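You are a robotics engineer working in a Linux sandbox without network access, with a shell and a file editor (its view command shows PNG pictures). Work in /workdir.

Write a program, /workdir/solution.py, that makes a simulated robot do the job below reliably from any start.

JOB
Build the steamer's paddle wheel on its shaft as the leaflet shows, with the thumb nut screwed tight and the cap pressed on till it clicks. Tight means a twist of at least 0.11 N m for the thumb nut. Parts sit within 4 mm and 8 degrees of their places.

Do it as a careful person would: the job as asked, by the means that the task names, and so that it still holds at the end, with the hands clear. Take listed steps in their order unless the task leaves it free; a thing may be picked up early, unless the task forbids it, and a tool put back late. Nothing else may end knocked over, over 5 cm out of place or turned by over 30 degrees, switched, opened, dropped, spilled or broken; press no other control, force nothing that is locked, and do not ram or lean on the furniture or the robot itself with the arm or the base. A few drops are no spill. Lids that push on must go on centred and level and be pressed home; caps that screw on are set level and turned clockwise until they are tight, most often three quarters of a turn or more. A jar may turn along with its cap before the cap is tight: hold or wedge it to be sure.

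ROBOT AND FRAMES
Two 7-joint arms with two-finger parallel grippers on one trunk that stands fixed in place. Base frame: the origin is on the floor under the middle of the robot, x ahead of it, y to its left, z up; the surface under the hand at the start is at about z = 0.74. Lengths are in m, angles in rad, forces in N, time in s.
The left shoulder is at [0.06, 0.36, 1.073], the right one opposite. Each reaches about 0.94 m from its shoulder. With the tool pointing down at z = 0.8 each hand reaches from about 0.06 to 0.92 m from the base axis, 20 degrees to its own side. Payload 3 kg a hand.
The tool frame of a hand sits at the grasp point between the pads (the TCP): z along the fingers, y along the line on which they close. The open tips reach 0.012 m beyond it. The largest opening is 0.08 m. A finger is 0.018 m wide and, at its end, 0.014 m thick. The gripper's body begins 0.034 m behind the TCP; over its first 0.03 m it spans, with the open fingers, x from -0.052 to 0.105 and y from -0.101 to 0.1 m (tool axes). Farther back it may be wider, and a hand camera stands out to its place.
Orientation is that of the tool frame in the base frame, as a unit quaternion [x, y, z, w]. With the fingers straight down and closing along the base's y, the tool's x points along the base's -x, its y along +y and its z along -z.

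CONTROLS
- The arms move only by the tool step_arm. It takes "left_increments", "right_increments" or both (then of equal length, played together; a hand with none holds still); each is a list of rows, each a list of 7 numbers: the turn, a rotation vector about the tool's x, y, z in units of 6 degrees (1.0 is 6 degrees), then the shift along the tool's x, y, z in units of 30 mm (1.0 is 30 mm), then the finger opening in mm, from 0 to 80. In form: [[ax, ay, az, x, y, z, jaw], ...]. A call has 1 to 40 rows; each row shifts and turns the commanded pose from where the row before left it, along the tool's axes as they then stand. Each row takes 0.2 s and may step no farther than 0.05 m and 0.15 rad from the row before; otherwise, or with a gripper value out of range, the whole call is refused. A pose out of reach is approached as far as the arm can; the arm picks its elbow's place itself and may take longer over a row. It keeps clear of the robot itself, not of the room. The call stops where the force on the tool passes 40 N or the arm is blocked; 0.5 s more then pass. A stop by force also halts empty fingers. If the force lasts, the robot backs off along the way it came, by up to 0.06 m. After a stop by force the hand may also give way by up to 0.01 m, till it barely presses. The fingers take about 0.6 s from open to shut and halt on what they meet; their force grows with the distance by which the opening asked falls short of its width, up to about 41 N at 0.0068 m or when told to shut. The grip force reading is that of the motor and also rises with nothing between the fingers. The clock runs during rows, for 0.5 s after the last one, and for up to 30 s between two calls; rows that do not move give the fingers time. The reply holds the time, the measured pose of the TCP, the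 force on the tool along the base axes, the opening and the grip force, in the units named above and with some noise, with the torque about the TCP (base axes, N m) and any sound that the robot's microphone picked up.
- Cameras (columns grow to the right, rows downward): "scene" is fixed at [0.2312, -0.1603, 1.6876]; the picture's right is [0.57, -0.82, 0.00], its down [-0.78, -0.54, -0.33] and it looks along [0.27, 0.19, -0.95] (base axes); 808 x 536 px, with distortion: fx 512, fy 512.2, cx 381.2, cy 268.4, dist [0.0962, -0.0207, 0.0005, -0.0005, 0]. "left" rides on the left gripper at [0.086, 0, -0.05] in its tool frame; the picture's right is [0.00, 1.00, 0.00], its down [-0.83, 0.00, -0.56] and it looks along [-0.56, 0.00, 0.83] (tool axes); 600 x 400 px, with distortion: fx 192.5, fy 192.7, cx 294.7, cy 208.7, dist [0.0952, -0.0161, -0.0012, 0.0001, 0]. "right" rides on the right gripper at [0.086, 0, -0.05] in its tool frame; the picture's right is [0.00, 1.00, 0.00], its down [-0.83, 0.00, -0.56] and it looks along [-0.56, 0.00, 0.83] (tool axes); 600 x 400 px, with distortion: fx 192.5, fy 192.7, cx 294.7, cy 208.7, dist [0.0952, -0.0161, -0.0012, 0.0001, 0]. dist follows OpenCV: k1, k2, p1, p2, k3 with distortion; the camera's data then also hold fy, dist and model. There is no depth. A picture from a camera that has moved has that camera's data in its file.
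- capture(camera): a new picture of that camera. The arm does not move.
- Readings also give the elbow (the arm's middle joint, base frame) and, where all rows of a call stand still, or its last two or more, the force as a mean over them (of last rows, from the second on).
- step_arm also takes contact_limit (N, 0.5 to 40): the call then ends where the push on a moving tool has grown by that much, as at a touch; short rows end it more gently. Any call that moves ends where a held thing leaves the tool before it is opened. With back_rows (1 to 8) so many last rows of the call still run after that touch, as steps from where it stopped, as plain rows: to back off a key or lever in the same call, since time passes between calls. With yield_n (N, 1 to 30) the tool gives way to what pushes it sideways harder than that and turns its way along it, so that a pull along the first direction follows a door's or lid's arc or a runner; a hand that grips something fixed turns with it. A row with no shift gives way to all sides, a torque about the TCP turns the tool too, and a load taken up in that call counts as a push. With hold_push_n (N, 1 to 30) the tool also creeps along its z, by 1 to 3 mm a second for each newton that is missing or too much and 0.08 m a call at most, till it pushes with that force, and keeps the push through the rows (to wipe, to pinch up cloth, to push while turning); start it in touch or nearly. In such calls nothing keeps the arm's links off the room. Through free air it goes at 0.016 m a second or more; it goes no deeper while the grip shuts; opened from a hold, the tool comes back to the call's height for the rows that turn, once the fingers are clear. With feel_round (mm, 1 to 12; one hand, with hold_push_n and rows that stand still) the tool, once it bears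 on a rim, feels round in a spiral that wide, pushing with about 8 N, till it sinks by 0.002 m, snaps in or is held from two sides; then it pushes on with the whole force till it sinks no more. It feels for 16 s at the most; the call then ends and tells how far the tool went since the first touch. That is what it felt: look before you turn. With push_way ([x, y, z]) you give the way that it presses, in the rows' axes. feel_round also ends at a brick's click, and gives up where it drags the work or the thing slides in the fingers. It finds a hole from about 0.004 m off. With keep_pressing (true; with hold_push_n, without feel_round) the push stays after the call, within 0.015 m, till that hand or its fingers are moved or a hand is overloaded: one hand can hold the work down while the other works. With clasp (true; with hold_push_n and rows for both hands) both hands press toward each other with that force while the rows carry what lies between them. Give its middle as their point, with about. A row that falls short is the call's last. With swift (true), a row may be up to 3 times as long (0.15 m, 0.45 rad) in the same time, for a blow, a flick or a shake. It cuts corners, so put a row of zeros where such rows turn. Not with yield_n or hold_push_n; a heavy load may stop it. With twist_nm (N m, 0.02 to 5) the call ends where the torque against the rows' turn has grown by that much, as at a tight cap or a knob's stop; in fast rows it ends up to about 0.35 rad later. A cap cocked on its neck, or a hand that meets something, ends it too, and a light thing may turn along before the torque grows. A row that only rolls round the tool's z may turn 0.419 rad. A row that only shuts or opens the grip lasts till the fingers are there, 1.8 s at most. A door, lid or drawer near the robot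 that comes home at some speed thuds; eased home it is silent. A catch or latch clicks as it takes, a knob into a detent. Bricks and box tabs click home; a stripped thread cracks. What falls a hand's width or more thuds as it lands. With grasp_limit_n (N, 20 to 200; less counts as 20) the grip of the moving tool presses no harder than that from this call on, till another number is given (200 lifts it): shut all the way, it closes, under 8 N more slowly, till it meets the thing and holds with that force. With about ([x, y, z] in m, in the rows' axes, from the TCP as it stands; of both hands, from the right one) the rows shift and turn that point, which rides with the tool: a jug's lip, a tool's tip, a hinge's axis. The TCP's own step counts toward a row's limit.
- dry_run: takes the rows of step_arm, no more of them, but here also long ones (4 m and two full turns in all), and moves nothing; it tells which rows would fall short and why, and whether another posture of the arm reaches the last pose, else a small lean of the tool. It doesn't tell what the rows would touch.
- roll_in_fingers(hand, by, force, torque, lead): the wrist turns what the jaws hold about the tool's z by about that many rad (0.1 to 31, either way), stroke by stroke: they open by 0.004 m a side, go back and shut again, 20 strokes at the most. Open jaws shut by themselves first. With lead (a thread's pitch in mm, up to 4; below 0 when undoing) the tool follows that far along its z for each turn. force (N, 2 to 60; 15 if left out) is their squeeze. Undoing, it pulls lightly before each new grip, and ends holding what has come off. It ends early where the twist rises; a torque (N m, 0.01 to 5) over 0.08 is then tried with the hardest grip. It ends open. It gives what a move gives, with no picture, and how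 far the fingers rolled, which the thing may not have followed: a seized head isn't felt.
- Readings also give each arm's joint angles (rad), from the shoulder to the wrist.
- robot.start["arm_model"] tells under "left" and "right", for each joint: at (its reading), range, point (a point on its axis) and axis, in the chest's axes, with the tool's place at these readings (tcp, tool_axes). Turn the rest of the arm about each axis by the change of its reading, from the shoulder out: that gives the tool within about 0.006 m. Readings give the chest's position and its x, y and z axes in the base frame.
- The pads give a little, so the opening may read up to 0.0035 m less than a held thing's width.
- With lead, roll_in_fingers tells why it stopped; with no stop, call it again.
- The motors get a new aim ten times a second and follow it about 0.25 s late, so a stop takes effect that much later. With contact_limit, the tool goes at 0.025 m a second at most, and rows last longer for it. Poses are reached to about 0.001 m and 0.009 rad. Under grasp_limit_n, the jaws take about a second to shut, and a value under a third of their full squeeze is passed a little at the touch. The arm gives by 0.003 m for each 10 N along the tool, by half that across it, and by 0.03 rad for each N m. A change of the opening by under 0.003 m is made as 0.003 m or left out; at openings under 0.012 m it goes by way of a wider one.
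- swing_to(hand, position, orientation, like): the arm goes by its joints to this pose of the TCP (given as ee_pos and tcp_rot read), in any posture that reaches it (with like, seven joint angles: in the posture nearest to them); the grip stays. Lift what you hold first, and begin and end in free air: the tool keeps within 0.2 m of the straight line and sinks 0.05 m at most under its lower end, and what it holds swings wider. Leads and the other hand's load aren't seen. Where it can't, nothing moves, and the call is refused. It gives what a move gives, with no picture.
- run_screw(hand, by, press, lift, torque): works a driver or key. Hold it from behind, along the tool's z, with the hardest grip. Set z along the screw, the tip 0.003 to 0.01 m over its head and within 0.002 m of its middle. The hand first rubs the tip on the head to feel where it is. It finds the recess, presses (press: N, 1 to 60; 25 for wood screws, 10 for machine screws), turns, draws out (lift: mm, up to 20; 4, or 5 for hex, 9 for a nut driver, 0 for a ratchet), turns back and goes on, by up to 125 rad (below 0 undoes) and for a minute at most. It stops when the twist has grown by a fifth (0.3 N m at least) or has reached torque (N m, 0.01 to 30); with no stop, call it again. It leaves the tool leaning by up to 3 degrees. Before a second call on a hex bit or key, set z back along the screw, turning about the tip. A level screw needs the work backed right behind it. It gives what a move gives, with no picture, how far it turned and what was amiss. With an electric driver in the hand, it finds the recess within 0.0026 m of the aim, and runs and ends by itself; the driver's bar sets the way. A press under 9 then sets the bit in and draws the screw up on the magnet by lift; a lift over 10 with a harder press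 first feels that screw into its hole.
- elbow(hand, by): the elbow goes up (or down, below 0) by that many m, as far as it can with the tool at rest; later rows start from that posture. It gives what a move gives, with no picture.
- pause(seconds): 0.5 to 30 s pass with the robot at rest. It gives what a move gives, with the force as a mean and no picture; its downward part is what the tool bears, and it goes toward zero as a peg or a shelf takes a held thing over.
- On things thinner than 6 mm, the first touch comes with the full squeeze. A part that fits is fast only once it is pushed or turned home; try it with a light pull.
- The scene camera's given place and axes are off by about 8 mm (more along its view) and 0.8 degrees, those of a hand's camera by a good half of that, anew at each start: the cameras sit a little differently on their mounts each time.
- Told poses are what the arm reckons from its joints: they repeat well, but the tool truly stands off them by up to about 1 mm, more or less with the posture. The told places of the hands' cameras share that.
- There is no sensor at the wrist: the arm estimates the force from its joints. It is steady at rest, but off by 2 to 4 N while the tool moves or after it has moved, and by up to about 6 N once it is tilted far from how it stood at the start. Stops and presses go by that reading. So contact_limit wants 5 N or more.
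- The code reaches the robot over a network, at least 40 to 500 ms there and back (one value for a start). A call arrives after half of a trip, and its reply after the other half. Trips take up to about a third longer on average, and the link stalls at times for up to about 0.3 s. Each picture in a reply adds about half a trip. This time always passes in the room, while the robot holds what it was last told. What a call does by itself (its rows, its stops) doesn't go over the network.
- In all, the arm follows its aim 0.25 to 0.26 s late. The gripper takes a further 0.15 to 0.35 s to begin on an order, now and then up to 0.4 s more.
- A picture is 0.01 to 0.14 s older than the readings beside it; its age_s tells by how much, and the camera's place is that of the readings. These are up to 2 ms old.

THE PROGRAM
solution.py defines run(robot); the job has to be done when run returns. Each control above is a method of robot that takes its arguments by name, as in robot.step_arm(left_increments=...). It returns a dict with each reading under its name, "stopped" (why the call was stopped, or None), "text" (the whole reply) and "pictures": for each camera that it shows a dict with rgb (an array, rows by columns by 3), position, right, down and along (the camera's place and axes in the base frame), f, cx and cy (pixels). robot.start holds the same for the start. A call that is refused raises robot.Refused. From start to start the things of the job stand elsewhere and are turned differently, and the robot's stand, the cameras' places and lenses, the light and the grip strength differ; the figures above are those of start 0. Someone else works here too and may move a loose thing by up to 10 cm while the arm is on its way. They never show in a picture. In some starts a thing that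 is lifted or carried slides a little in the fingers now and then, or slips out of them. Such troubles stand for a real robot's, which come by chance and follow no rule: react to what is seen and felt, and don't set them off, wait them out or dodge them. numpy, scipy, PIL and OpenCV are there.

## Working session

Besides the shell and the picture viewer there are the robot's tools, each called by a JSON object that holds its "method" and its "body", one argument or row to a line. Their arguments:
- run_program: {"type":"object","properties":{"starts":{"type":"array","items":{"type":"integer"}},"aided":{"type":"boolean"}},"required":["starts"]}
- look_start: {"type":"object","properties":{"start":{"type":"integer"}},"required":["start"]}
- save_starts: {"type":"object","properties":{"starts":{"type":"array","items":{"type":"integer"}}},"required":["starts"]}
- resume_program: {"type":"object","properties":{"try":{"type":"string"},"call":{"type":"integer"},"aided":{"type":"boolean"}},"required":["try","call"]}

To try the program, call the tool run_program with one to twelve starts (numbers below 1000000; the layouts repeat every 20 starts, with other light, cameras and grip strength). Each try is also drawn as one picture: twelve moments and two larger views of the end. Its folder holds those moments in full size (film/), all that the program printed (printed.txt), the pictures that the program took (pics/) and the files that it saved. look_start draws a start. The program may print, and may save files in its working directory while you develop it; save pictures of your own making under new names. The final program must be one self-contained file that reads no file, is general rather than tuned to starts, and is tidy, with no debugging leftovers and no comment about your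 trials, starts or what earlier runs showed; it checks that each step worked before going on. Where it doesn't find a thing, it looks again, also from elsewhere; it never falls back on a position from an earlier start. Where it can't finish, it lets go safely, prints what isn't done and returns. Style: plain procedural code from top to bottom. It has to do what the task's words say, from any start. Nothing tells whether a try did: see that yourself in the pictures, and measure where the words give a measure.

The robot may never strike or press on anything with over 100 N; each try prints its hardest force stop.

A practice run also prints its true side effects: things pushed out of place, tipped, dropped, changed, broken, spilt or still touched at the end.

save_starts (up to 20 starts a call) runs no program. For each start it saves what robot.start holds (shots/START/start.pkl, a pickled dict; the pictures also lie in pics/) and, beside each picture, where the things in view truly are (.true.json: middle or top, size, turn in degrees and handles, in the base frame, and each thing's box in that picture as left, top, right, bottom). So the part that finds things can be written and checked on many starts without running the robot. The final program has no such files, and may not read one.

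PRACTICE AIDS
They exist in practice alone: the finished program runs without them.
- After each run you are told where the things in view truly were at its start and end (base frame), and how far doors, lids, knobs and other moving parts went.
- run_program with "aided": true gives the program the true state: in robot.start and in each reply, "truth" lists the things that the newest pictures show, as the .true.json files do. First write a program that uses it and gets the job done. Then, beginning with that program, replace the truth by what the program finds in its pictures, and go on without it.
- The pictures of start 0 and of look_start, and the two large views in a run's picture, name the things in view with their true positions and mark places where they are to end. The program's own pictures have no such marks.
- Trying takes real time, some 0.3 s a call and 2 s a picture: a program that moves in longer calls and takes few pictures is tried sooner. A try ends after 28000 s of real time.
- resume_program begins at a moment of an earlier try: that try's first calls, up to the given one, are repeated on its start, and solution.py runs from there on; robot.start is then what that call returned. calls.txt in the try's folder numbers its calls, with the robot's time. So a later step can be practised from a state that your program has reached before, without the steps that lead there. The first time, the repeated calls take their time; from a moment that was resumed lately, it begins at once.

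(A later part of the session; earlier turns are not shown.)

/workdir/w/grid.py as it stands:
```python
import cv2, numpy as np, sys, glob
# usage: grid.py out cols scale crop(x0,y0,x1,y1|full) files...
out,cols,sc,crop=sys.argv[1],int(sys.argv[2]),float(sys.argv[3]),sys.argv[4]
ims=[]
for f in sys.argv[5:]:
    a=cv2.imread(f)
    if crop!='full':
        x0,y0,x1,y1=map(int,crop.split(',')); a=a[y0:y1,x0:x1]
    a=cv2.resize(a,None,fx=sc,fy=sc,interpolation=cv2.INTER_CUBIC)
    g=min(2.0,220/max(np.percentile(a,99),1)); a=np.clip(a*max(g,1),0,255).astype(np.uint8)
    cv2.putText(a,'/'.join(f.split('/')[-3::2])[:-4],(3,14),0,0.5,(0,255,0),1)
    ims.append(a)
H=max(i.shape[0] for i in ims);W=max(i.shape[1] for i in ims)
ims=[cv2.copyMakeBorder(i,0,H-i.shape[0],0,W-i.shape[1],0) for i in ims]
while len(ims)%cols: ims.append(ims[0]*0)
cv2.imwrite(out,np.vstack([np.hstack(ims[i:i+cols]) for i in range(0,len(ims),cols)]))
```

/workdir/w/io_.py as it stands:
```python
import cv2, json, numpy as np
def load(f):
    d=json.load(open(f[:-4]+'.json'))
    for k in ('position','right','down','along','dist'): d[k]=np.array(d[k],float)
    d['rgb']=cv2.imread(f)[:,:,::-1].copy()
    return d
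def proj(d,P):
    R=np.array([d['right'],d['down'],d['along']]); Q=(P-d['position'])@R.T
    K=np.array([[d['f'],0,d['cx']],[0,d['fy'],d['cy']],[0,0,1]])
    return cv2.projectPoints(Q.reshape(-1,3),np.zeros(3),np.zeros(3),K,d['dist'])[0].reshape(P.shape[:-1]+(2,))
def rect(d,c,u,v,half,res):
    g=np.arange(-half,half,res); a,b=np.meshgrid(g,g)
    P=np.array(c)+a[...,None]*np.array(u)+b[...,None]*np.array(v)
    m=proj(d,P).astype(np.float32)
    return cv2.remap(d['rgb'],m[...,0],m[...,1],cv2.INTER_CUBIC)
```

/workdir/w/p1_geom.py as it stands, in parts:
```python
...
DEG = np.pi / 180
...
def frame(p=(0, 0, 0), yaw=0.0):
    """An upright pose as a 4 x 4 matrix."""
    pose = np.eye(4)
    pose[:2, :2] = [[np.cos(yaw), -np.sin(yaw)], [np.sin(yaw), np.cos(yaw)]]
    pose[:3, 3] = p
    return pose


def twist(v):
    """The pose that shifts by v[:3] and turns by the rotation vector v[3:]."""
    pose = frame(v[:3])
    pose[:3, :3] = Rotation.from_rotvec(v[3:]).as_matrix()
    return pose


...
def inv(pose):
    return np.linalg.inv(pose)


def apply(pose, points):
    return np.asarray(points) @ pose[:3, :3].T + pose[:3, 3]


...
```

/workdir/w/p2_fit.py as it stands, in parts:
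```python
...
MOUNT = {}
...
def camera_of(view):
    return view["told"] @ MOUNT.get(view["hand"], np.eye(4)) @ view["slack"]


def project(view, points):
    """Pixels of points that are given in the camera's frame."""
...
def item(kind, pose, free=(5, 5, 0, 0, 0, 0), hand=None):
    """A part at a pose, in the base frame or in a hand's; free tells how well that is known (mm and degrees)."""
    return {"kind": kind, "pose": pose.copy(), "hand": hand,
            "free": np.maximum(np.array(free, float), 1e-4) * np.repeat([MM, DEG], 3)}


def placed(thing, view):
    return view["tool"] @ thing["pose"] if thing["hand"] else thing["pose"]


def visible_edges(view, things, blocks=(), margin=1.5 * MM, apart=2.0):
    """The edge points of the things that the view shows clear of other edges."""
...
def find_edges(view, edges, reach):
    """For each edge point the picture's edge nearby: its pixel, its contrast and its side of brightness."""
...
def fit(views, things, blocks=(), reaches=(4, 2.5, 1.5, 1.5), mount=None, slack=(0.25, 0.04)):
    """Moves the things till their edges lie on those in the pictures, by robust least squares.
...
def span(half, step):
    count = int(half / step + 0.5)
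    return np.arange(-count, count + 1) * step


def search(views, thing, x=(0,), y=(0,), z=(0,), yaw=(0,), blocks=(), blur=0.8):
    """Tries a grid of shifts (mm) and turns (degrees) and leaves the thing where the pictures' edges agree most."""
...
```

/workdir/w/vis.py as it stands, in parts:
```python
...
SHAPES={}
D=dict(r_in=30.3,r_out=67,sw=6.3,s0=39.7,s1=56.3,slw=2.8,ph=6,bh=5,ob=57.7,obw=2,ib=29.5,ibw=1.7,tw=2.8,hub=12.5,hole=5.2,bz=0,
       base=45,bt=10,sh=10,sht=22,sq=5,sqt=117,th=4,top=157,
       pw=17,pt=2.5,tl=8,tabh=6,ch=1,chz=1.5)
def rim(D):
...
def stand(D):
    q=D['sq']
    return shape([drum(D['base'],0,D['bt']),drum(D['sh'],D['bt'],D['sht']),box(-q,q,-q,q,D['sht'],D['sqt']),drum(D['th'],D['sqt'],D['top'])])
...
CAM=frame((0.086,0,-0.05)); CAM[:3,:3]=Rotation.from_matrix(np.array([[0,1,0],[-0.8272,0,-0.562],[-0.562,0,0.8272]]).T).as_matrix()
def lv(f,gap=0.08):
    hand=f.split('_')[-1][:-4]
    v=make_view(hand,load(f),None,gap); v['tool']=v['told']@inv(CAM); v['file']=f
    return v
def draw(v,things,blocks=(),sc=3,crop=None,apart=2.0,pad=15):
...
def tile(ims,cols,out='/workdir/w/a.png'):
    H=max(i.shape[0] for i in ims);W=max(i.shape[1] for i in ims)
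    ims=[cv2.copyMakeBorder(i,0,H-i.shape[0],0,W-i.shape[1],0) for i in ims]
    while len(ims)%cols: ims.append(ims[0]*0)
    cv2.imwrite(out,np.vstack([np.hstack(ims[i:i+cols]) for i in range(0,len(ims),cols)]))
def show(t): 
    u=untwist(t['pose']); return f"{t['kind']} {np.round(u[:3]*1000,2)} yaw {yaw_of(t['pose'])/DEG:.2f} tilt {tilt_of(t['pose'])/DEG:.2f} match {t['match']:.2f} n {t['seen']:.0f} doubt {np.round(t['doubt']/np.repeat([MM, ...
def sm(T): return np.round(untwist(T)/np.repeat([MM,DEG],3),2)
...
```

View /workdir/w/a.png

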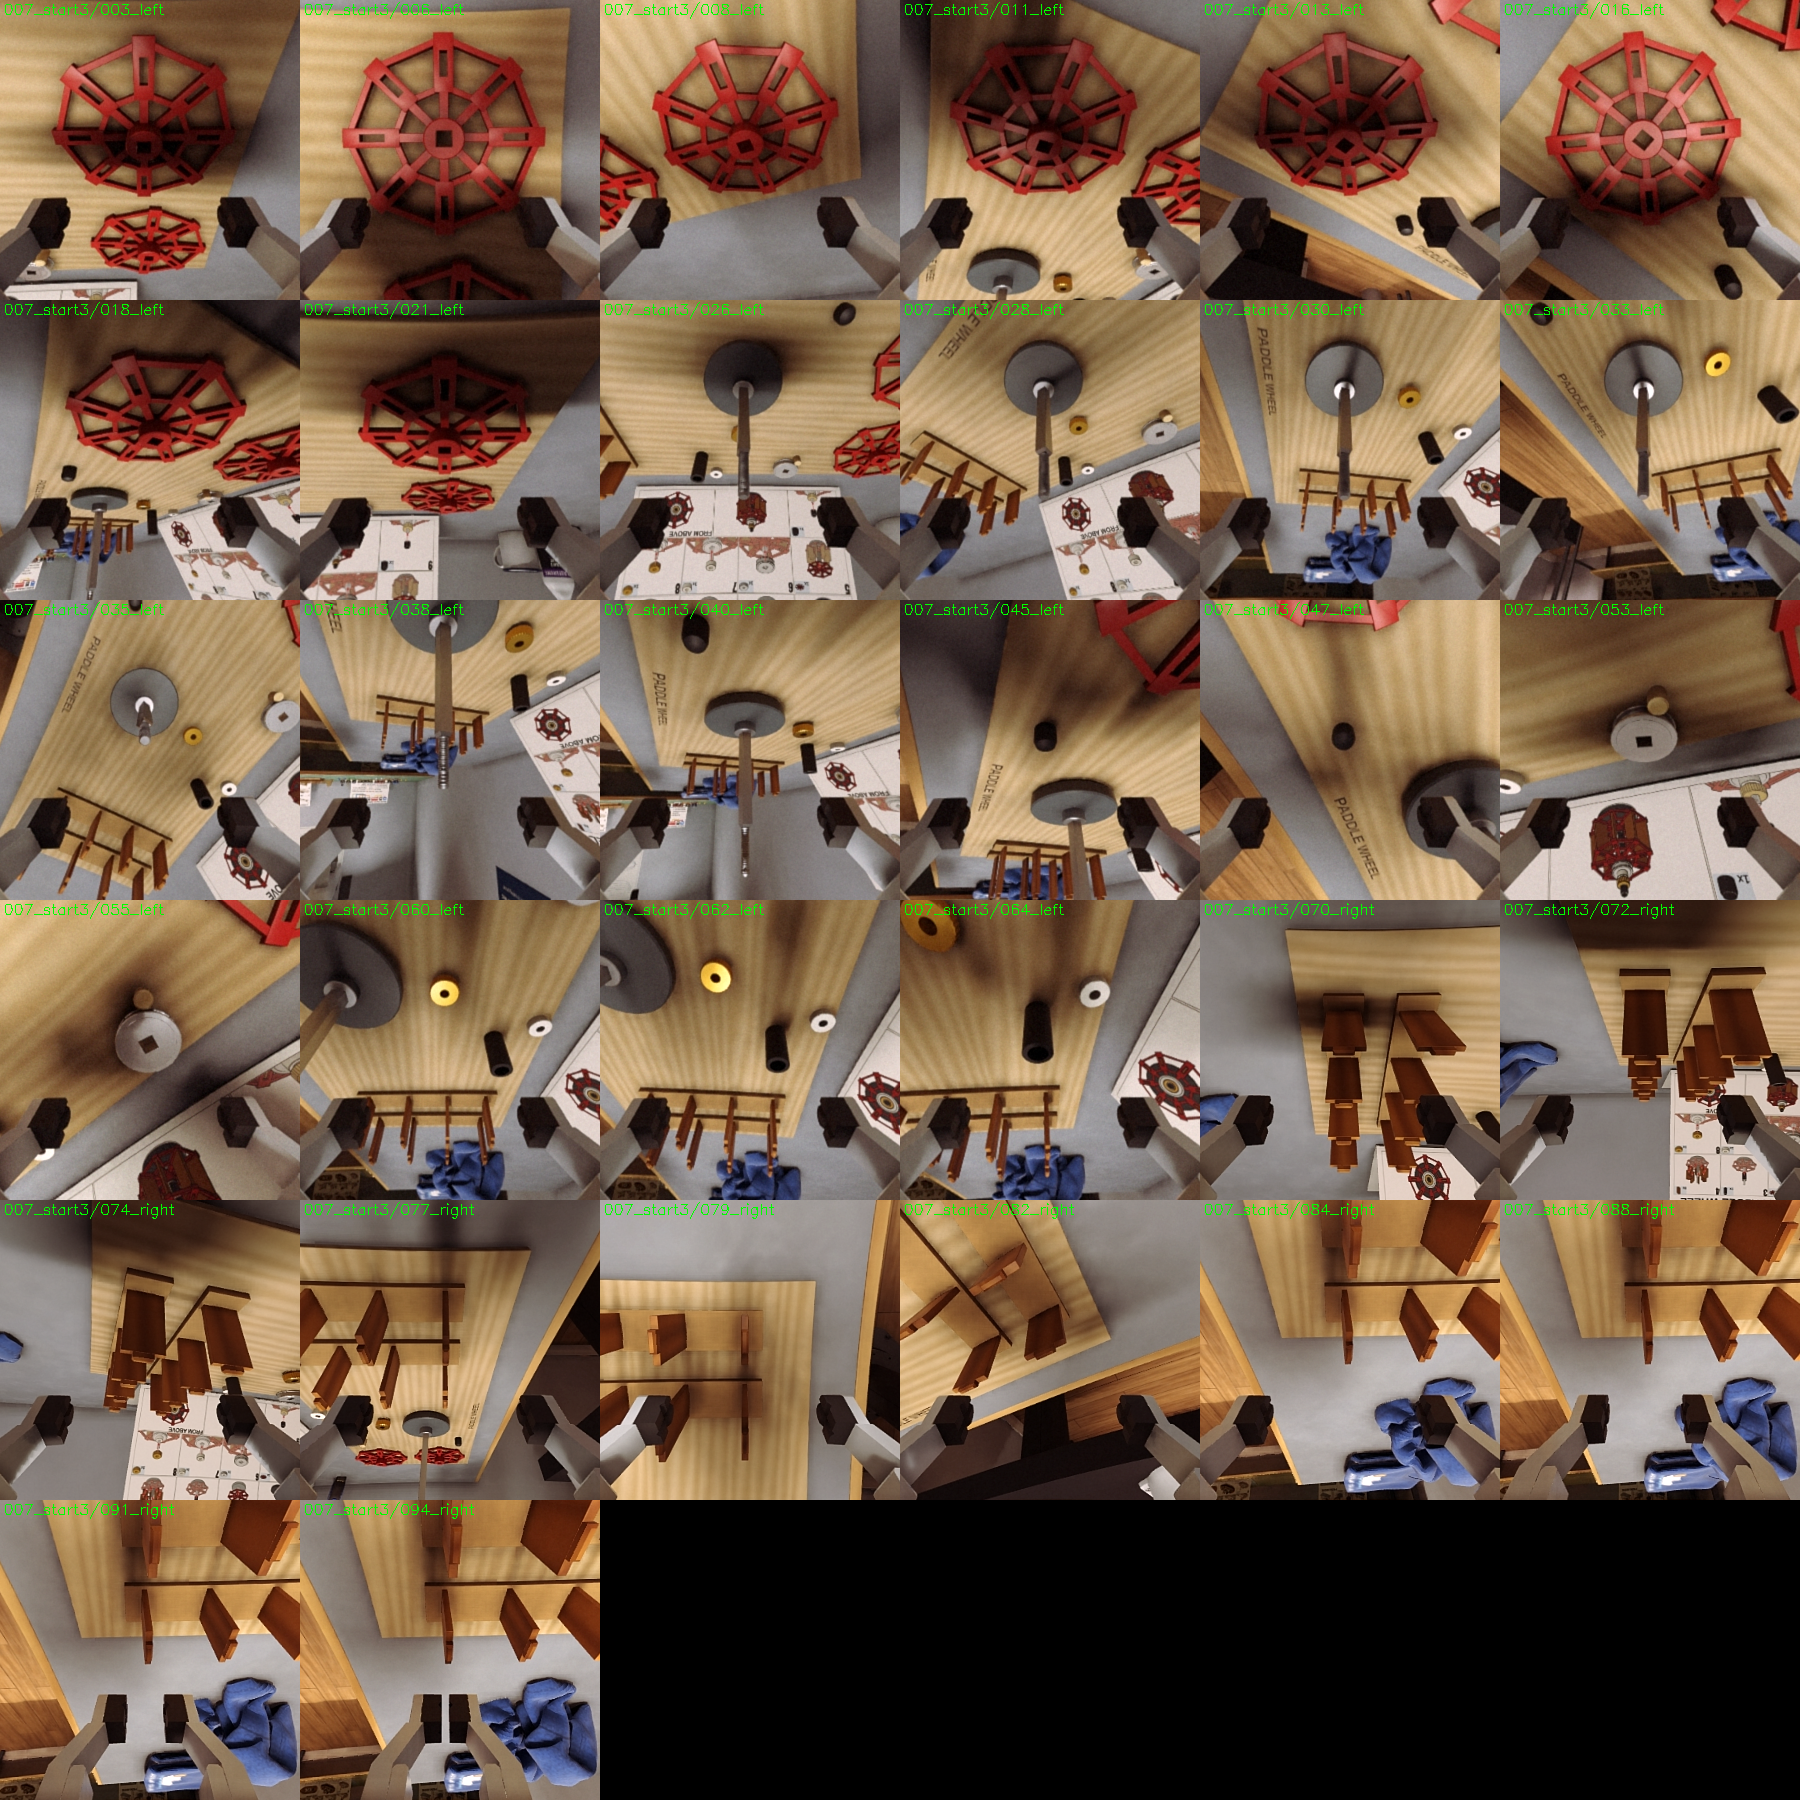

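```bash
cd /workdir; D=runs/007_start3; ls $D/film; python3 w/grid.py w/a.png 3 0.75 full $D/film/0[5-9]*.png $D/film/1*.png | head
```

```text
00_0s.png
01_15s.png
02_20s.png
03_34s.png
04_40s.png
05_51s.png
06_58s.png
07_70s.png
08_76s.png
09_90s.png
10_95s.png
11_106s.png
```

View /workdir/w/a.png

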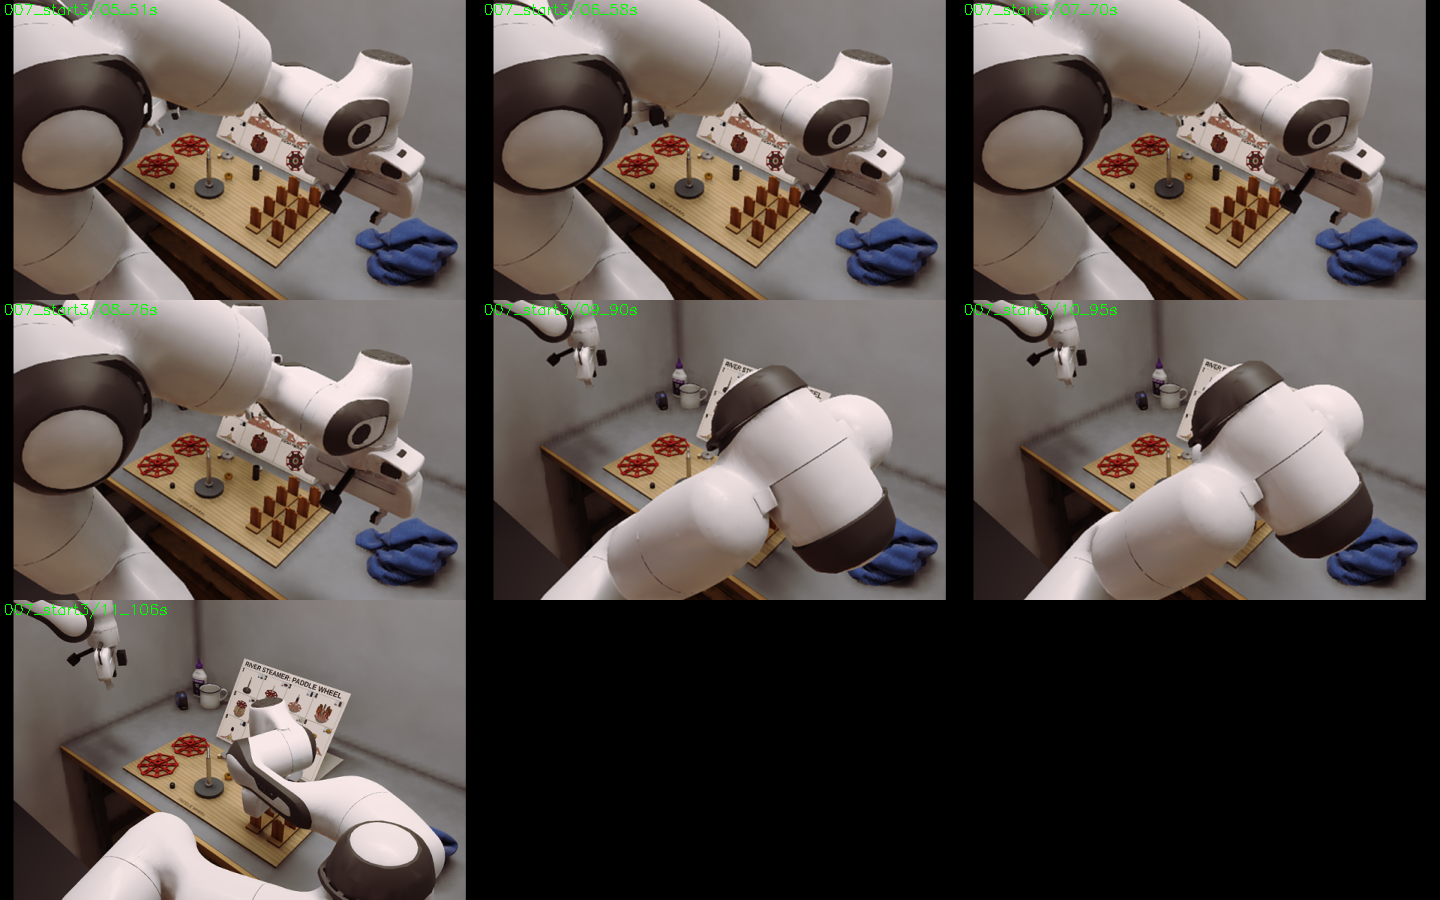

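```bash
cd /workdir; cat >> w/vis.py <<'E'
def fitdims(V,T,kind,maker,keys,D,blocks=(),reach=2.0,its=3,refit=None,apart=2.0):
    for it in range(its):
        m0=SHAPES[kind]=maker(D); tree0=cKDTree(np.c_[m0['point'],m0['n1']*1e-2,m0['n2']*1e-2])
        if refit: refit()
        disp=[]
        for k in keys:
            m1=maker(dict(D,**{k:D[k]+0.02}))
            j=cKDTree(np.c_[m1['point'],m1['n1']*1e-2,m1['n2']*1e-2]).query(tree0.data)[1]
            d=(m1['point'][j]-m0['point']); d-=m0['along']*(d*m0['along']).sum(1,keepdims=True)
            d[np.linalg.norm(d,axis=1)>1e-4]=0
            disp.append(d/0.02)
        tp=cKDTree(m0['point']); A=[];b=[];W=[]
        for vi,v in enumerate(V):
            TT=T[vi] if isinstance(T[0],list) else T
            e=visible_edges(v,TT,blocks,apart=apart)
            if not len(e['uv']): continue
            tg,c,side=find_edges(v,e,reach)
            for n,t in enumerate(TT):
                s=e['owner']==n
                if t['kind']!=kind or not s.any(): continue
                j=tp.query(e['point'][s])[1]; M=inv(camera_of(v))@placed(t,v)
                miss=((tg-e['uv'])*e['normal']).sum(1)[s]-v['bias']*side[s]
                A.append(np.stack([((project(v,apply(M,e['point'][s]+d[j]*0.01))-e['uv'][s])*e['normal'][s]).sum(1)/0.01 for d in disp],1))
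                b.append(miss); W.append(e['length'][s]*np.clip((c[s]-2)/8,0,1))
        A=np.vstack(A);b=np.concatenate(b);W=np.concatenate(W); x=np.zeros(len(keys))
        for _ in range(8):
            w=W/(1+((b-A@x)/0.5)**2); H=A.T@(A*w[:,None])+np.eye(len(keys))*4
            x=np.linalg.solve(H,A.T@(w*b))
        for k,d in zip(keys,x): D[k]=round(float(D[k]+d),2)
        print({k:D[k] for k in keys},'mad',np.median(np.abs(b[W>0.5])).round(3))
    SHAPES[kind]=maker(D)
E
cat > w/t1.py <<'E'
from vis import *
import time,glob
F=sorted(glob.glob('runs/007_start3/pics/*_left.png'))[1:]
V=[lv(f) for f in F][:8]
T=[]
D.update(ob=58.5,ib=30.5)
SHAPES['rim']=rim(D)
for v in V:
    t=item('rim',frame((.547,.192,.749),-90*DEG),(5,5,5,1,1,1))
    t0=time.time()
    s=search([v],t,span(8,1),span(8,1),span(8,2))
    fit([v],[t],reaches=(2.5,1.5,1.5)); print(round(s,2),show(t),time.time()-t0); T.append([t])
def refit():
    for v,t in zip(V,T): fit([v],t,reaches=(1.5,1.5))
fitdims(V,T,'rim',rim,'r_in sw s0 s1 slw ph bh ob obw ib ibw tw hub hole bz'.split(),D,its=8,refit=refit)
for t in T: print(show(t[0]))
tile([draw(v,t,sc=800) for v,t in list(zip(V,T))[:8:2]],2)
E
python3 w/t1.py
```

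```text
0.33 rim [548.45 192.28 745.35] yaw -89.80 tilt 0.53 match 0.72 n 3408 doubt [0.03 0.06 0.09 0.07 0.08 0.04] 0.20902442932128906
0.37 rim [546.74 192.16 745.43] yaw -89.65 tilt 0.47 match 0.70 n 4261 doubt [0.02 0.02 0.05 0.08 0.08 0.02] 0.17144036293029785
0.4 rim [548.75 193.36 745.72] yaw -89.76 tilt 0.30 match 0.77 n 3169 doubt [0.05 0.03 0.07 0.07 0.07 0.04] 0.17030858993530273
0.37 rim [546.78 192.21 745.74] yaw -89.84 tilt 0.55 match 0.74 n 3206 doubt [0.05 0.03 0.07 0.07 0.07 0.04] 0.1765439510345459
0.36 rim [546.43 193.71 745.61] yaw -89.73 tilt 0.25 match 0.74 n 3432 doubt [0.05 0.05 0.09 0.07 0.07 0.03] 0.17599725723266602
0.4 rim [547.41 194.21 745.31] yaw -89.65 tilt 0.14 match 0.67 n 3504 doubt [0.02 0.03 0.06 0.1  0.09 0.03] 0.18506836891174316
0.39 rim [548.07 190.28 745.22] yaw -89.89 tilt 0.38 match 0.75 n 2691 doubt [0.08 0.05 0.07 0.06 0.07 0.06] 0.23570513725280762
0.35 rim [549.86 192.14 745.52] yaw -89.97 tilt 0.51 match 0.75 n 2943 doubt [0.04 0.1  0.08 0.07 0.06 0.05] 0.17445707321166992
{'r_in': 29.88, 'sw': 6.29, 's0': 39.32, 's1': 55.6, 'slw': 2.68, 'ph': 5.89, 'bh': 5.12, 'ob': 58.51, 'obw': 1.93, 'ib': 31.02, 'ibw': 1.84, 'tw': 2.79, 'hub': 12.33, 'hole': 5.03, 'bz': 0.39} mad 0.279
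{'r_in': 29.74, 'sw': 6.3, 's0': 39.39, 's1': 55.65, 'slw': 2.65, 'ph': 5.8, 'bh': 5.17, 'ob': 58.53, 'obw': 1.92, 'ib': 31.07, 'ibw': 1.88, 'tw': 2.82, 'hub': 12.23, 'hole': 4.99, 'bz': 0.57} mad 0.205
{'r_in': 29.74, 'sw': 6.31, 's0': 39.47, 's1': 55.7, 'slw': 2.63, 'ph': 5.74, 'bh': 5.17, 'ob': 58.57, 'obw': 1.92, 'ib': 31.1, 'ibw': 1.89, 'tw': 2.84, 'hub': 12.25, 'hole': 4.96, 'bz': 0.65} mad 0.19
{'r_in': 29.77, 'sw': 6.32, 's0': 39.52, 's1': 55.76, 'slw': 2.62, 'ph': 5.7, 'bh': 5.15, 'ob': 58.62, 'obw': 1.93, 'ib': 31.13, 'ibw': 1.9, 'tw': 2.86, 'hub': 12.28, 'hole': 4.95, 'bz': 0.68} mad 0.189
{'r_in': 29.8, 'sw': 6.33, 's0': 39.59, 's1': 55.81, 'slw': 2.62, 'ph': 5.66, 'bh': 5.13, 'ob': 58.68, 'obw': 1.93, 'ib': 31.16, 'ibw': 1.91, 'tw': 2.88, 'hub': 12.3, 'hole': 4.95, 'bz': 0.68} mad 0.187
{'r_in': 29.84, 'sw': 6.34, 's0': 39.65, 's1': 55.88, 'slw': 2.61, 'ph': 5.62, 'bh': 5.1, 'ob': 58.75, 'obw': 1.93, 'ib': 31.2, 'ibw': 1.91, 'tw': 2.89, 'hub': 12.32, 'hole': 4.94, 'bz': 0.68} mad 0.187
{'r_in': 29.87, 'sw': 6.35, 's0': 39.72, 's1': 55.96, 'slw': 2.61, 'ph': 5.59, 'bh': 5.07, 'ob': 58.82, 'obw': 1.94, 'ib': 31.24, 'ibw': 1.92, 'tw': 2.9, 'hub': 12.35, 'hole': 4.94, 'bz': 0.67} mad 0.186
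{'r_in': 29.91, 'sw': 6.36, 's0': 39.76, 's1': 56.02, 'slw': 2.61, 'ph': 5.56, 'bh': 5.04, 'ob': 58.9, 'obw': 1.94, 'ib': 31.28, 'ibw': 1.93, 'tw': 2.9, 'hub': 12.37, 'hole': 4.94, 'bz': 0.65} mad 0.185
rim [548.9 192.3 744.8] yaw -89.76 tilt 0.40 match 0.85 n 3366 doubt [0.03 0.05 0.07 0.06 0.07 0.03]
rim [546.76 192.17 744.55] yaw -89.66 tilt 0.41 match 0.86 n 4245 doubt [0.02 0.02 0.05 0.08 0.07 0.02]
rim [548.97 194.   744.76] yaw -89.79 tilt 0.35 match 0.90 n 3049 doubt [0.04 0.03 0.07 0.07 0.07 0.04]
rim [547.   191.55 744.77] yaw -89.81 tilt 0.42 match 0.87 n 3079 doubt [0.04 0.03 0.07 0.07 0.07 0.04]
rim [545.85 193.23 744.64] yaw -89.77 tilt 0.20 match 0.87 n 3350 doubt [0.04 0.04 0.08 0.07 0.06 0.03]
rim [547.29 194.15 744.32] yaw -89.65 tilt 0.23 match 0.81 n 3390 doubt [0.02 0.02 0.06 0.09 0.08 0.03]
rim [548.05 190.28 745.39] yaw -89.91 tilt 0.38 match 0.87 n 2711 doubt [0.07 0.05 0.06 0.06 0.06 0.05]
rim [550.19 192.17 745.41] yaw -89.95 tilt 0.51 match 0.84 n 2897 doubt [0.03 0.09 0.07 0.06 0.05 0.05]
```

View /workdir/w/a.png

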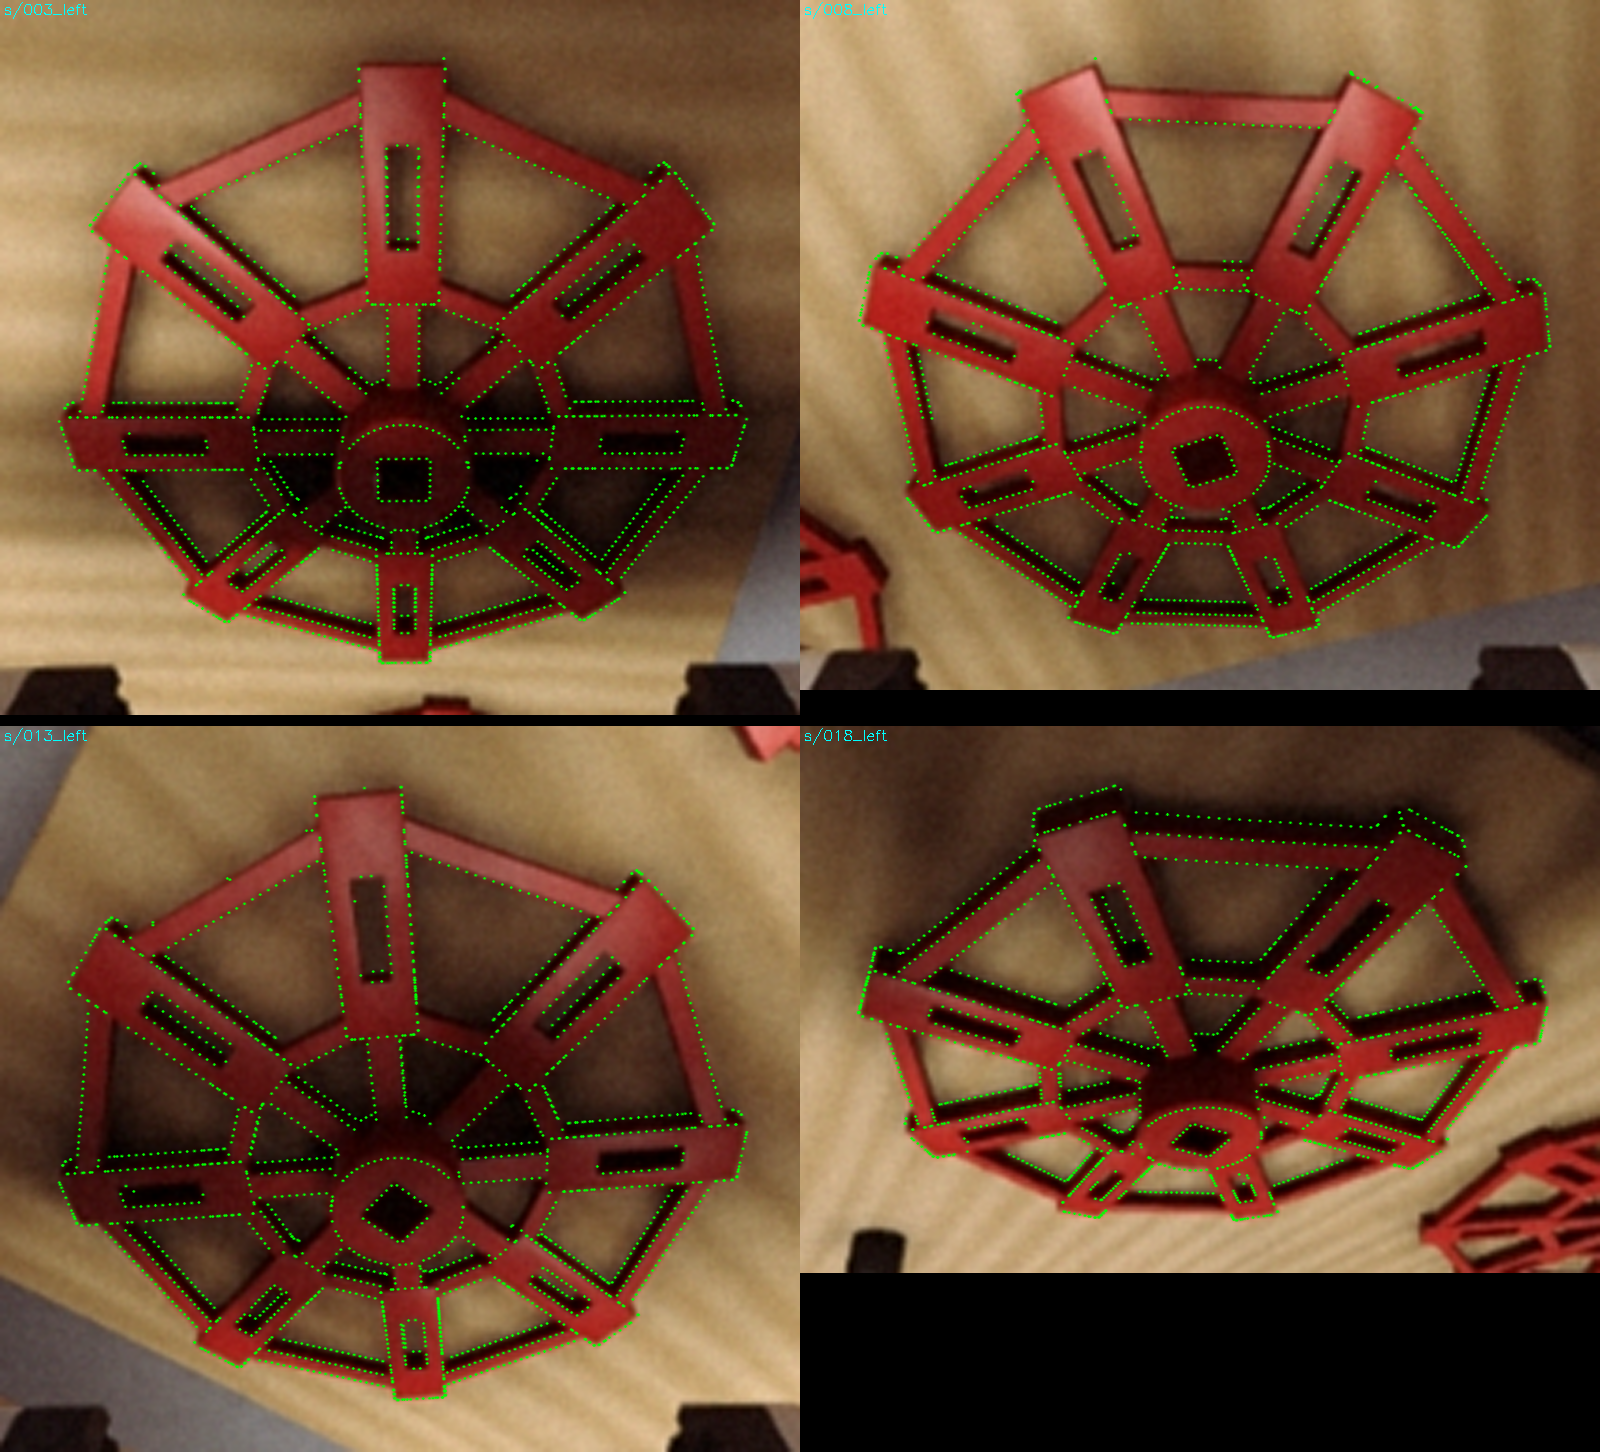

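```bash
cd /workdir; cat > w/t1.py <<'E'
from vis import *
import time,glob,pickle
F=sorted(glob.glob('runs/007_start3/pics/*_left.png'))[1:]
VV=[lv(f) for f in F]; V=VV[:8]
D.update({'r_in': 30, 'sw': 6.4, 's0': 39.8, 's1': 56.2, 'slw': 2.7, 'ph': 6, 'bh': 5.4, 'ob': 59.1, 'obw': 2, 'ib': 31.4, 'ibw': 2, 'tw': 3, 'hub': 12.5, 'hole': 5.1, 'bz': 0.6,'r_out':67})
SHAPES['rim']=rim(D)
MOUNT['left']=inv(CAM)@twist([0.0,0,-0.004,0,0,0])@CAM
T=[item('rim',frame((.547,.192,.749),-90*DEG),(5,5,2,0,0,3)),item('rim',frame((.701,.197,.749),-6*DEG),(5,5,2,0,0,3))]
fit(V,T,reaches=(5,4,4,2.5,1.5,1.5),mount=(5,0.5))
def rep():
    print(sm(CAM@MOUNT['left']@inv(CAM)))
    for x in T: print(show(x))
    for v in V: print(sm(v['slack']),round(v['bias'],2))
rep()
def refit(): fit(V,T,reaches=(1.5,),mount=(5,0.5))
fitdims(V,T,'rim',rim,'r_in r_out sw s0 s1 slw ph bh ob obw ib ibw tw hub hole bz'.split(),D,its=6,refit=refit,apart=3)
rep()
V=VV[8:15]
T=[item('stand',frame((.569,-.021,.749),83*DEG),(5,5,2,0,0,3))]
def refit(): fit(V,T,reaches=(2.5,1.5,))
refit(); rep()
fitdims(V,T,'stand',stand,'base bt sh sht sq sqt th top'.split(),D,its=5,refit=refit,reach=4)
fitdims(V,T,'stand',stand,'base bt sh sht sq sqt th top'.split(),D,its=2,refit=refit,reach=2)
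rep()
tile([draw(v,T,sc=800) for v in V],7)
pickle.dump(MOUNT,open('w/mount7.pkl','wb'))
E
python3 w/t1.py
```

```text
[ 1.56  0.6  -4.44 -0.32  0.08  0.23]
rim [547.61 193.26 748.41] yaw -90.00 tilt 0.00 match 0.85 n 25935 doubt [0.1  0.1  0.31 0.   0.   0.07]
rim [701.64 198.28 748.36] yaw -5.54 tilt 0.00 match 0.90 n 10633 doubt [0.11 0.21 0.31 0.   0.   0.07]
[-0.06  0.04  0.18  0.02  0.    0.01] -0.14
[ 0.06 -0.01 -0.11 -0.    0.03 -0.01] 0.21
[ 0.05  0.    0.12 -0.03 -0.03 -0.02] -0.17
[ 0.03 -0.04  0.12  0.02  0.03  0.01] -0.15
[ 0.01  0.   -0.05 -0.01  0.01 -0.04] -0.11
[-0.01 -0.06 -0.04  0.01 -0.04  0.04] 0.02
[-0.01  0.09  0.02  0.   -0.02 -0.01] -0.21
[-0.06 -0.04 -0.24 -0.02  0.02  0.02] -0.21
{'r_in': 30.06, 'r_out': 66.9, 'sw': 6.37, 's0': 39.8, 's1': 56.27, 'slw': 2.69, 'ph': 5.93, 'bh': 5.4, 'ob': 59.16, 'obw': 1.94, 'ib': 31.45, 'ibw': 1.91, 'tw': 2.88, 'hub': 12.45, 'hole': 5.07, 'bz': 0.6} mad 0.196
{'r_in': 30.07, 'r_out': 66.91, 'sw': 6.37, 's0': 39.83, 's1': 56.26, 'slw': 2.69, 'ph': 5.91, 'bh': 5.39, 'ob': 59.18, 'obw': 1.93, 'ib': 31.46, 'ibw': 1.91, 'tw': 2.88, 'hub': 12.45, 'hole': 5.06, 'bz': 0.61} mad 0.175
{'r_in': 30.08, 'r_out': 66.93, 'sw': 6.37, 's0': 39.84, 's1': 56.28, 'slw': 2.68, 'ph': 5.9, 'bh': 5.38, 'ob': 59.19, 'obw': 1.93, 'ib': 31.47, 'ibw': 1.91, 'tw': 2.88, 'hub': 12.45, 'hole': 5.06, 'bz': 0.61} mad 0.174
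{'r_in': 30.08, 'r_out': 66.94, 'sw': 6.38, 's0': 39.86, 's1': 56.29, 'slw': 2.68, 'ph': 5.89, 'bh': 5.37, 'ob': 59.21, 'obw': 1.93, 'ib': 31.47, 'ibw': 1.91, 'tw': 2.88, 'hub': 12.45, 'hole': 5.06, 'bz': 0.6} mad 0.174
{'r_in': 30.07, 'r_out': 66.96, 'sw': 6.38, 's0': 39.86, 's1': 56.31, 'slw': 2.68, 'ph': 5.87, 'bh': 5.36, 'ob': 59.22, 'obw': 1.93, 'ib': 31.48, 'ibw': 1.91, 'tw': 2.88, 'hub': 12.46, 'hole': 5.06, 'bz': 0.6} mad 0.174
{'r_in': 30.07, 'r_out': 66.97, 'sw': 6.38, 's0': 39.87, 's1': 56.32, 'slw': 2.68, 'ph': 5.86, 'bh': 5.35, 'ob': 59.24, 'obw': 1.93, 'ib': 31.49, 'ibw': 1.91, 'tw': 2.88, 'hub': 12.46, 'hole': 5.06, 'bz': 0.59} mad 0.173
[ 1.68  0.58 -4.51 -0.34  0.05  0.17]
rim [547.61 193.27 748.39] yaw -89.95 tilt 0.00 match 0.87 n 25873 doubt [0.1  0.1  0.31 0.   0.   0.07]
rim [701.79 198.46 748.4 ] yaw -5.48 tilt 0.00 match 0.93 n 10690 doubt [0.11 0.21 0.31 0.   0.   0.07]
[-0.06  0.05  0.18  0.03 -0.    0.01] -0.12
[ 0.04  0.   -0.08 -0.01  0.03 -0.01] 0.18
[ 0.06 -0.01  0.1  -0.04 -0.03 -0.02] -0.13
[ 0.1  -0.05  0.07  0.03  0.01 -0.01] -0.12
[ 0.01  0.   -0.04 -0.01  0.01 -0.03] -0.07
[-0.07  0.   -0.1   0.02 -0.01  0.03] 0.06
[-0.02  0.08  0.06  0.01 -0.01  0.  ] -0.16
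[-0.06 -0.09 -0.19 -0.02  0.02  0.03] -0.19
[ 1.68  0.58 -4.51 -0.34  0.05  0.17]
stand [569.68 -20.45 749.92] yaw 83.28 tilt 0.00 match 0.53 n 4050 doubt [0.13 0.12 0.17 0.   0.   0.44]
[-0.24  0.26  0.24 -0.02 -0.01  0.01] 0.39
[-0.23  0.2   0.04 -0.01 -0.02 -0.01] 0.19
[ 0.26 -0.15 -0.05  0.02  0.02 -0.  ] 0.36
[-0.04 -0.12 -0.1   0.02  0.    0.  ] 0.41
[ 0.06 -0.09 -0.03  0.02  0.01  0.  ] 0.24
[-0.26  0.05 -0.24 -0.   -0.01  0.03] 0.05
[-0.27 -0.17  0.02  0.01 -0.02  0.01] 0.11
{'base': 45.28, 'bt': 10.6, 'sh': 11.91, 'sht': 22.15, 'sq': 4.88, 'sqt': 117.85, 'th': 3.52, 'top': 156.78} mad 0.476
{'base': 45.32, 'bt': 10.61, 'sh': 11.96, 'sht': 22.3, 'sq': 4.84, 'sqt': 118.26, 'th': 3.55, 'top': 156.55} mad 0.229
{'base': 45.35, 'bt': 10.63, 'sh': 11.95, 'sht': 22.37, 'sq': 4.83, 'sqt': 118.36, 'th': 3.56, 'top': 156.51} mad 0.211
{'base': 45.37, 'bt': 10.65, 'sh': 11.95, 'sht': 22.4, 'sq': 4.83, 'sqt': 118.43, 'th': 3.56, 'top': 156.51} mad 0.207
{'base': 45.39, 'bt': 10.67, 'sh': 11.95, 'sht': 22.42, 'sq': 4.83, 'sqt': 118.48, 'th': 3.56, 'top': 156.51} mad 0.209
{'base': 45.41, 'bt': 10.68, 'sh': 11.95, 'sht': 22.44, 'sq': 4.83, 'sqt': 118.56, 'th': 3.57, 'top': 156.75} mad 0.179
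{'base': 45.43, 'bt': 10.7, 'sh': 11.95, 'sht': 22.47, 'sq': 4.83, 'sqt': 118.64, 'th': 3.58, 'top': 156.9} mad 0.18
[ 1.68  0.58 -4.51 -0.34  0.05  0.17]
stand [569.4  -19.65 752.08] yaw 82.96 tilt 0.00 match 0.81 n 4213 doubt [0.12 0.11 0.14 0.   0.   0.39]
[ 0.12  0.46  0.27 -0.06  0.03  0.02] 0.1
[ 0.02 -0.13  0.06 -0.    0.02  0.02] 0.2
[-0.02 -0.1  -0.05  0.01  0.01  0.01] 0.27
[-0.26 -0.13 -0.09  0.01 -0.02  0.  ] 0.33
[ 0.16 -0.05 -0.05  0.01  0.03  0.01] 0.52
[-0.28 -0.12  0.3   0.02 -0.01  0.01] 0.11
[-0.29  0.29  0.13 -0.02 -0.03  0.01] 0.09
```

View /workdir/w/a.png

```text
read_image /workdir/w/a.png failed: ret.returncode=1, ret.stderr=b'convert: the picture is 5040x800 pixels; each side may be at most 4096\n'
```

```bash
cd /workdir; cat > w/t2.py <<'E'
from vis import *
import time,glob,pickle
F=sorted(glob.glob('runs/007_start3/pics/*_left.png'))[1:]
VV=[lv(f) for f in F]
MOUNT.update(pickle.load(open('w/mount7.pkl','rb')))
V=VV[8:15]
D.update(bt=14,sh=12,sht=26,sq=4.9,sqt=122,th=3.7,top=157); SHAPES['stand']=stand(D)
T=[item('stand',frame((.5695,-.02,.7486),83*DEG),(5,5,0,0,0,3))]
def refit(): fit(V,T,reaches=(2.5,1.5,))
fitdims(V,T,'stand',stand,'base bt sh sht sq sqt th top'.split(),D,its=5,refit=refit,reach=2)
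print(show(T[0]))
for v in V: print(sm(v['slack']),round(v['bias'],2))
tile([draw(v,T,sc=4,crop=(250,75,340,360)) for v in [V[i] for i in (0,2,4,5,6)]],5)
E
python3 w/t2.py
```

```text
{'base': 45.14, 'bt': 14.24, 'sh': 12.04, 'sht': 25.69, 'sq': 4.86, 'sqt': 121.91, 'th': 3.58, 'top': 156.87} mad 0.24
{'base': 45.17, 'bt': 14.25, 'sh': 12.09, 'sht': 25.55, 'sq': 4.84, 'sqt': 121.87, 'th': 3.56, 'top': 156.83} mad 0.249
{'base': 45.18, 'bt': 14.2, 'sh': 12.11, 'sht': 25.44, 'sq': 4.84, 'sqt': 121.85, 'th': 3.55, 'top': 156.82} mad 0.246
{'base': 45.19, 'bt': 14.15, 'sh': 12.12, 'sht': 25.36, 'sq': 4.83, 'sqt': 121.83, 'th': 3.55, 'top': 156.81} mad 0.242
{'base': 45.19, 'bt': 14.1, 'sh': 12.13, 'sht': 25.3, 'sq': 4.83, 'sqt': 121.81, 'th': 3.55, 'top': 156.8} mad 0.244
stand [569.54 -19.94 748.6 ] yaw 83.05 tilt 0.00 match 0.81 n 4250 doubt [0.12 0.11 0.   0.   0.   0.39]
[-0.09  0.28  0.12 -0.03  0.01  0.02] 0.13
[-0.06 -0.3  -0.28  0.03  0.01  0.01] 0.28
[ 0.03 -0.27 -0.34  0.03  0.01  0.01] 0.31
[-0.09 -0.27 -0.47  0.04 -0.01 -0.01] 0.39
[ 0.19  0.02 -0.09  0.01  0.03  0.01] 0.69
[-0.25 -0.12  0.91 -0.01 -0.01  0.01] 0.16
[-0.28  0.11  0.2   0.   -0.03  0.  ] -0.01
```

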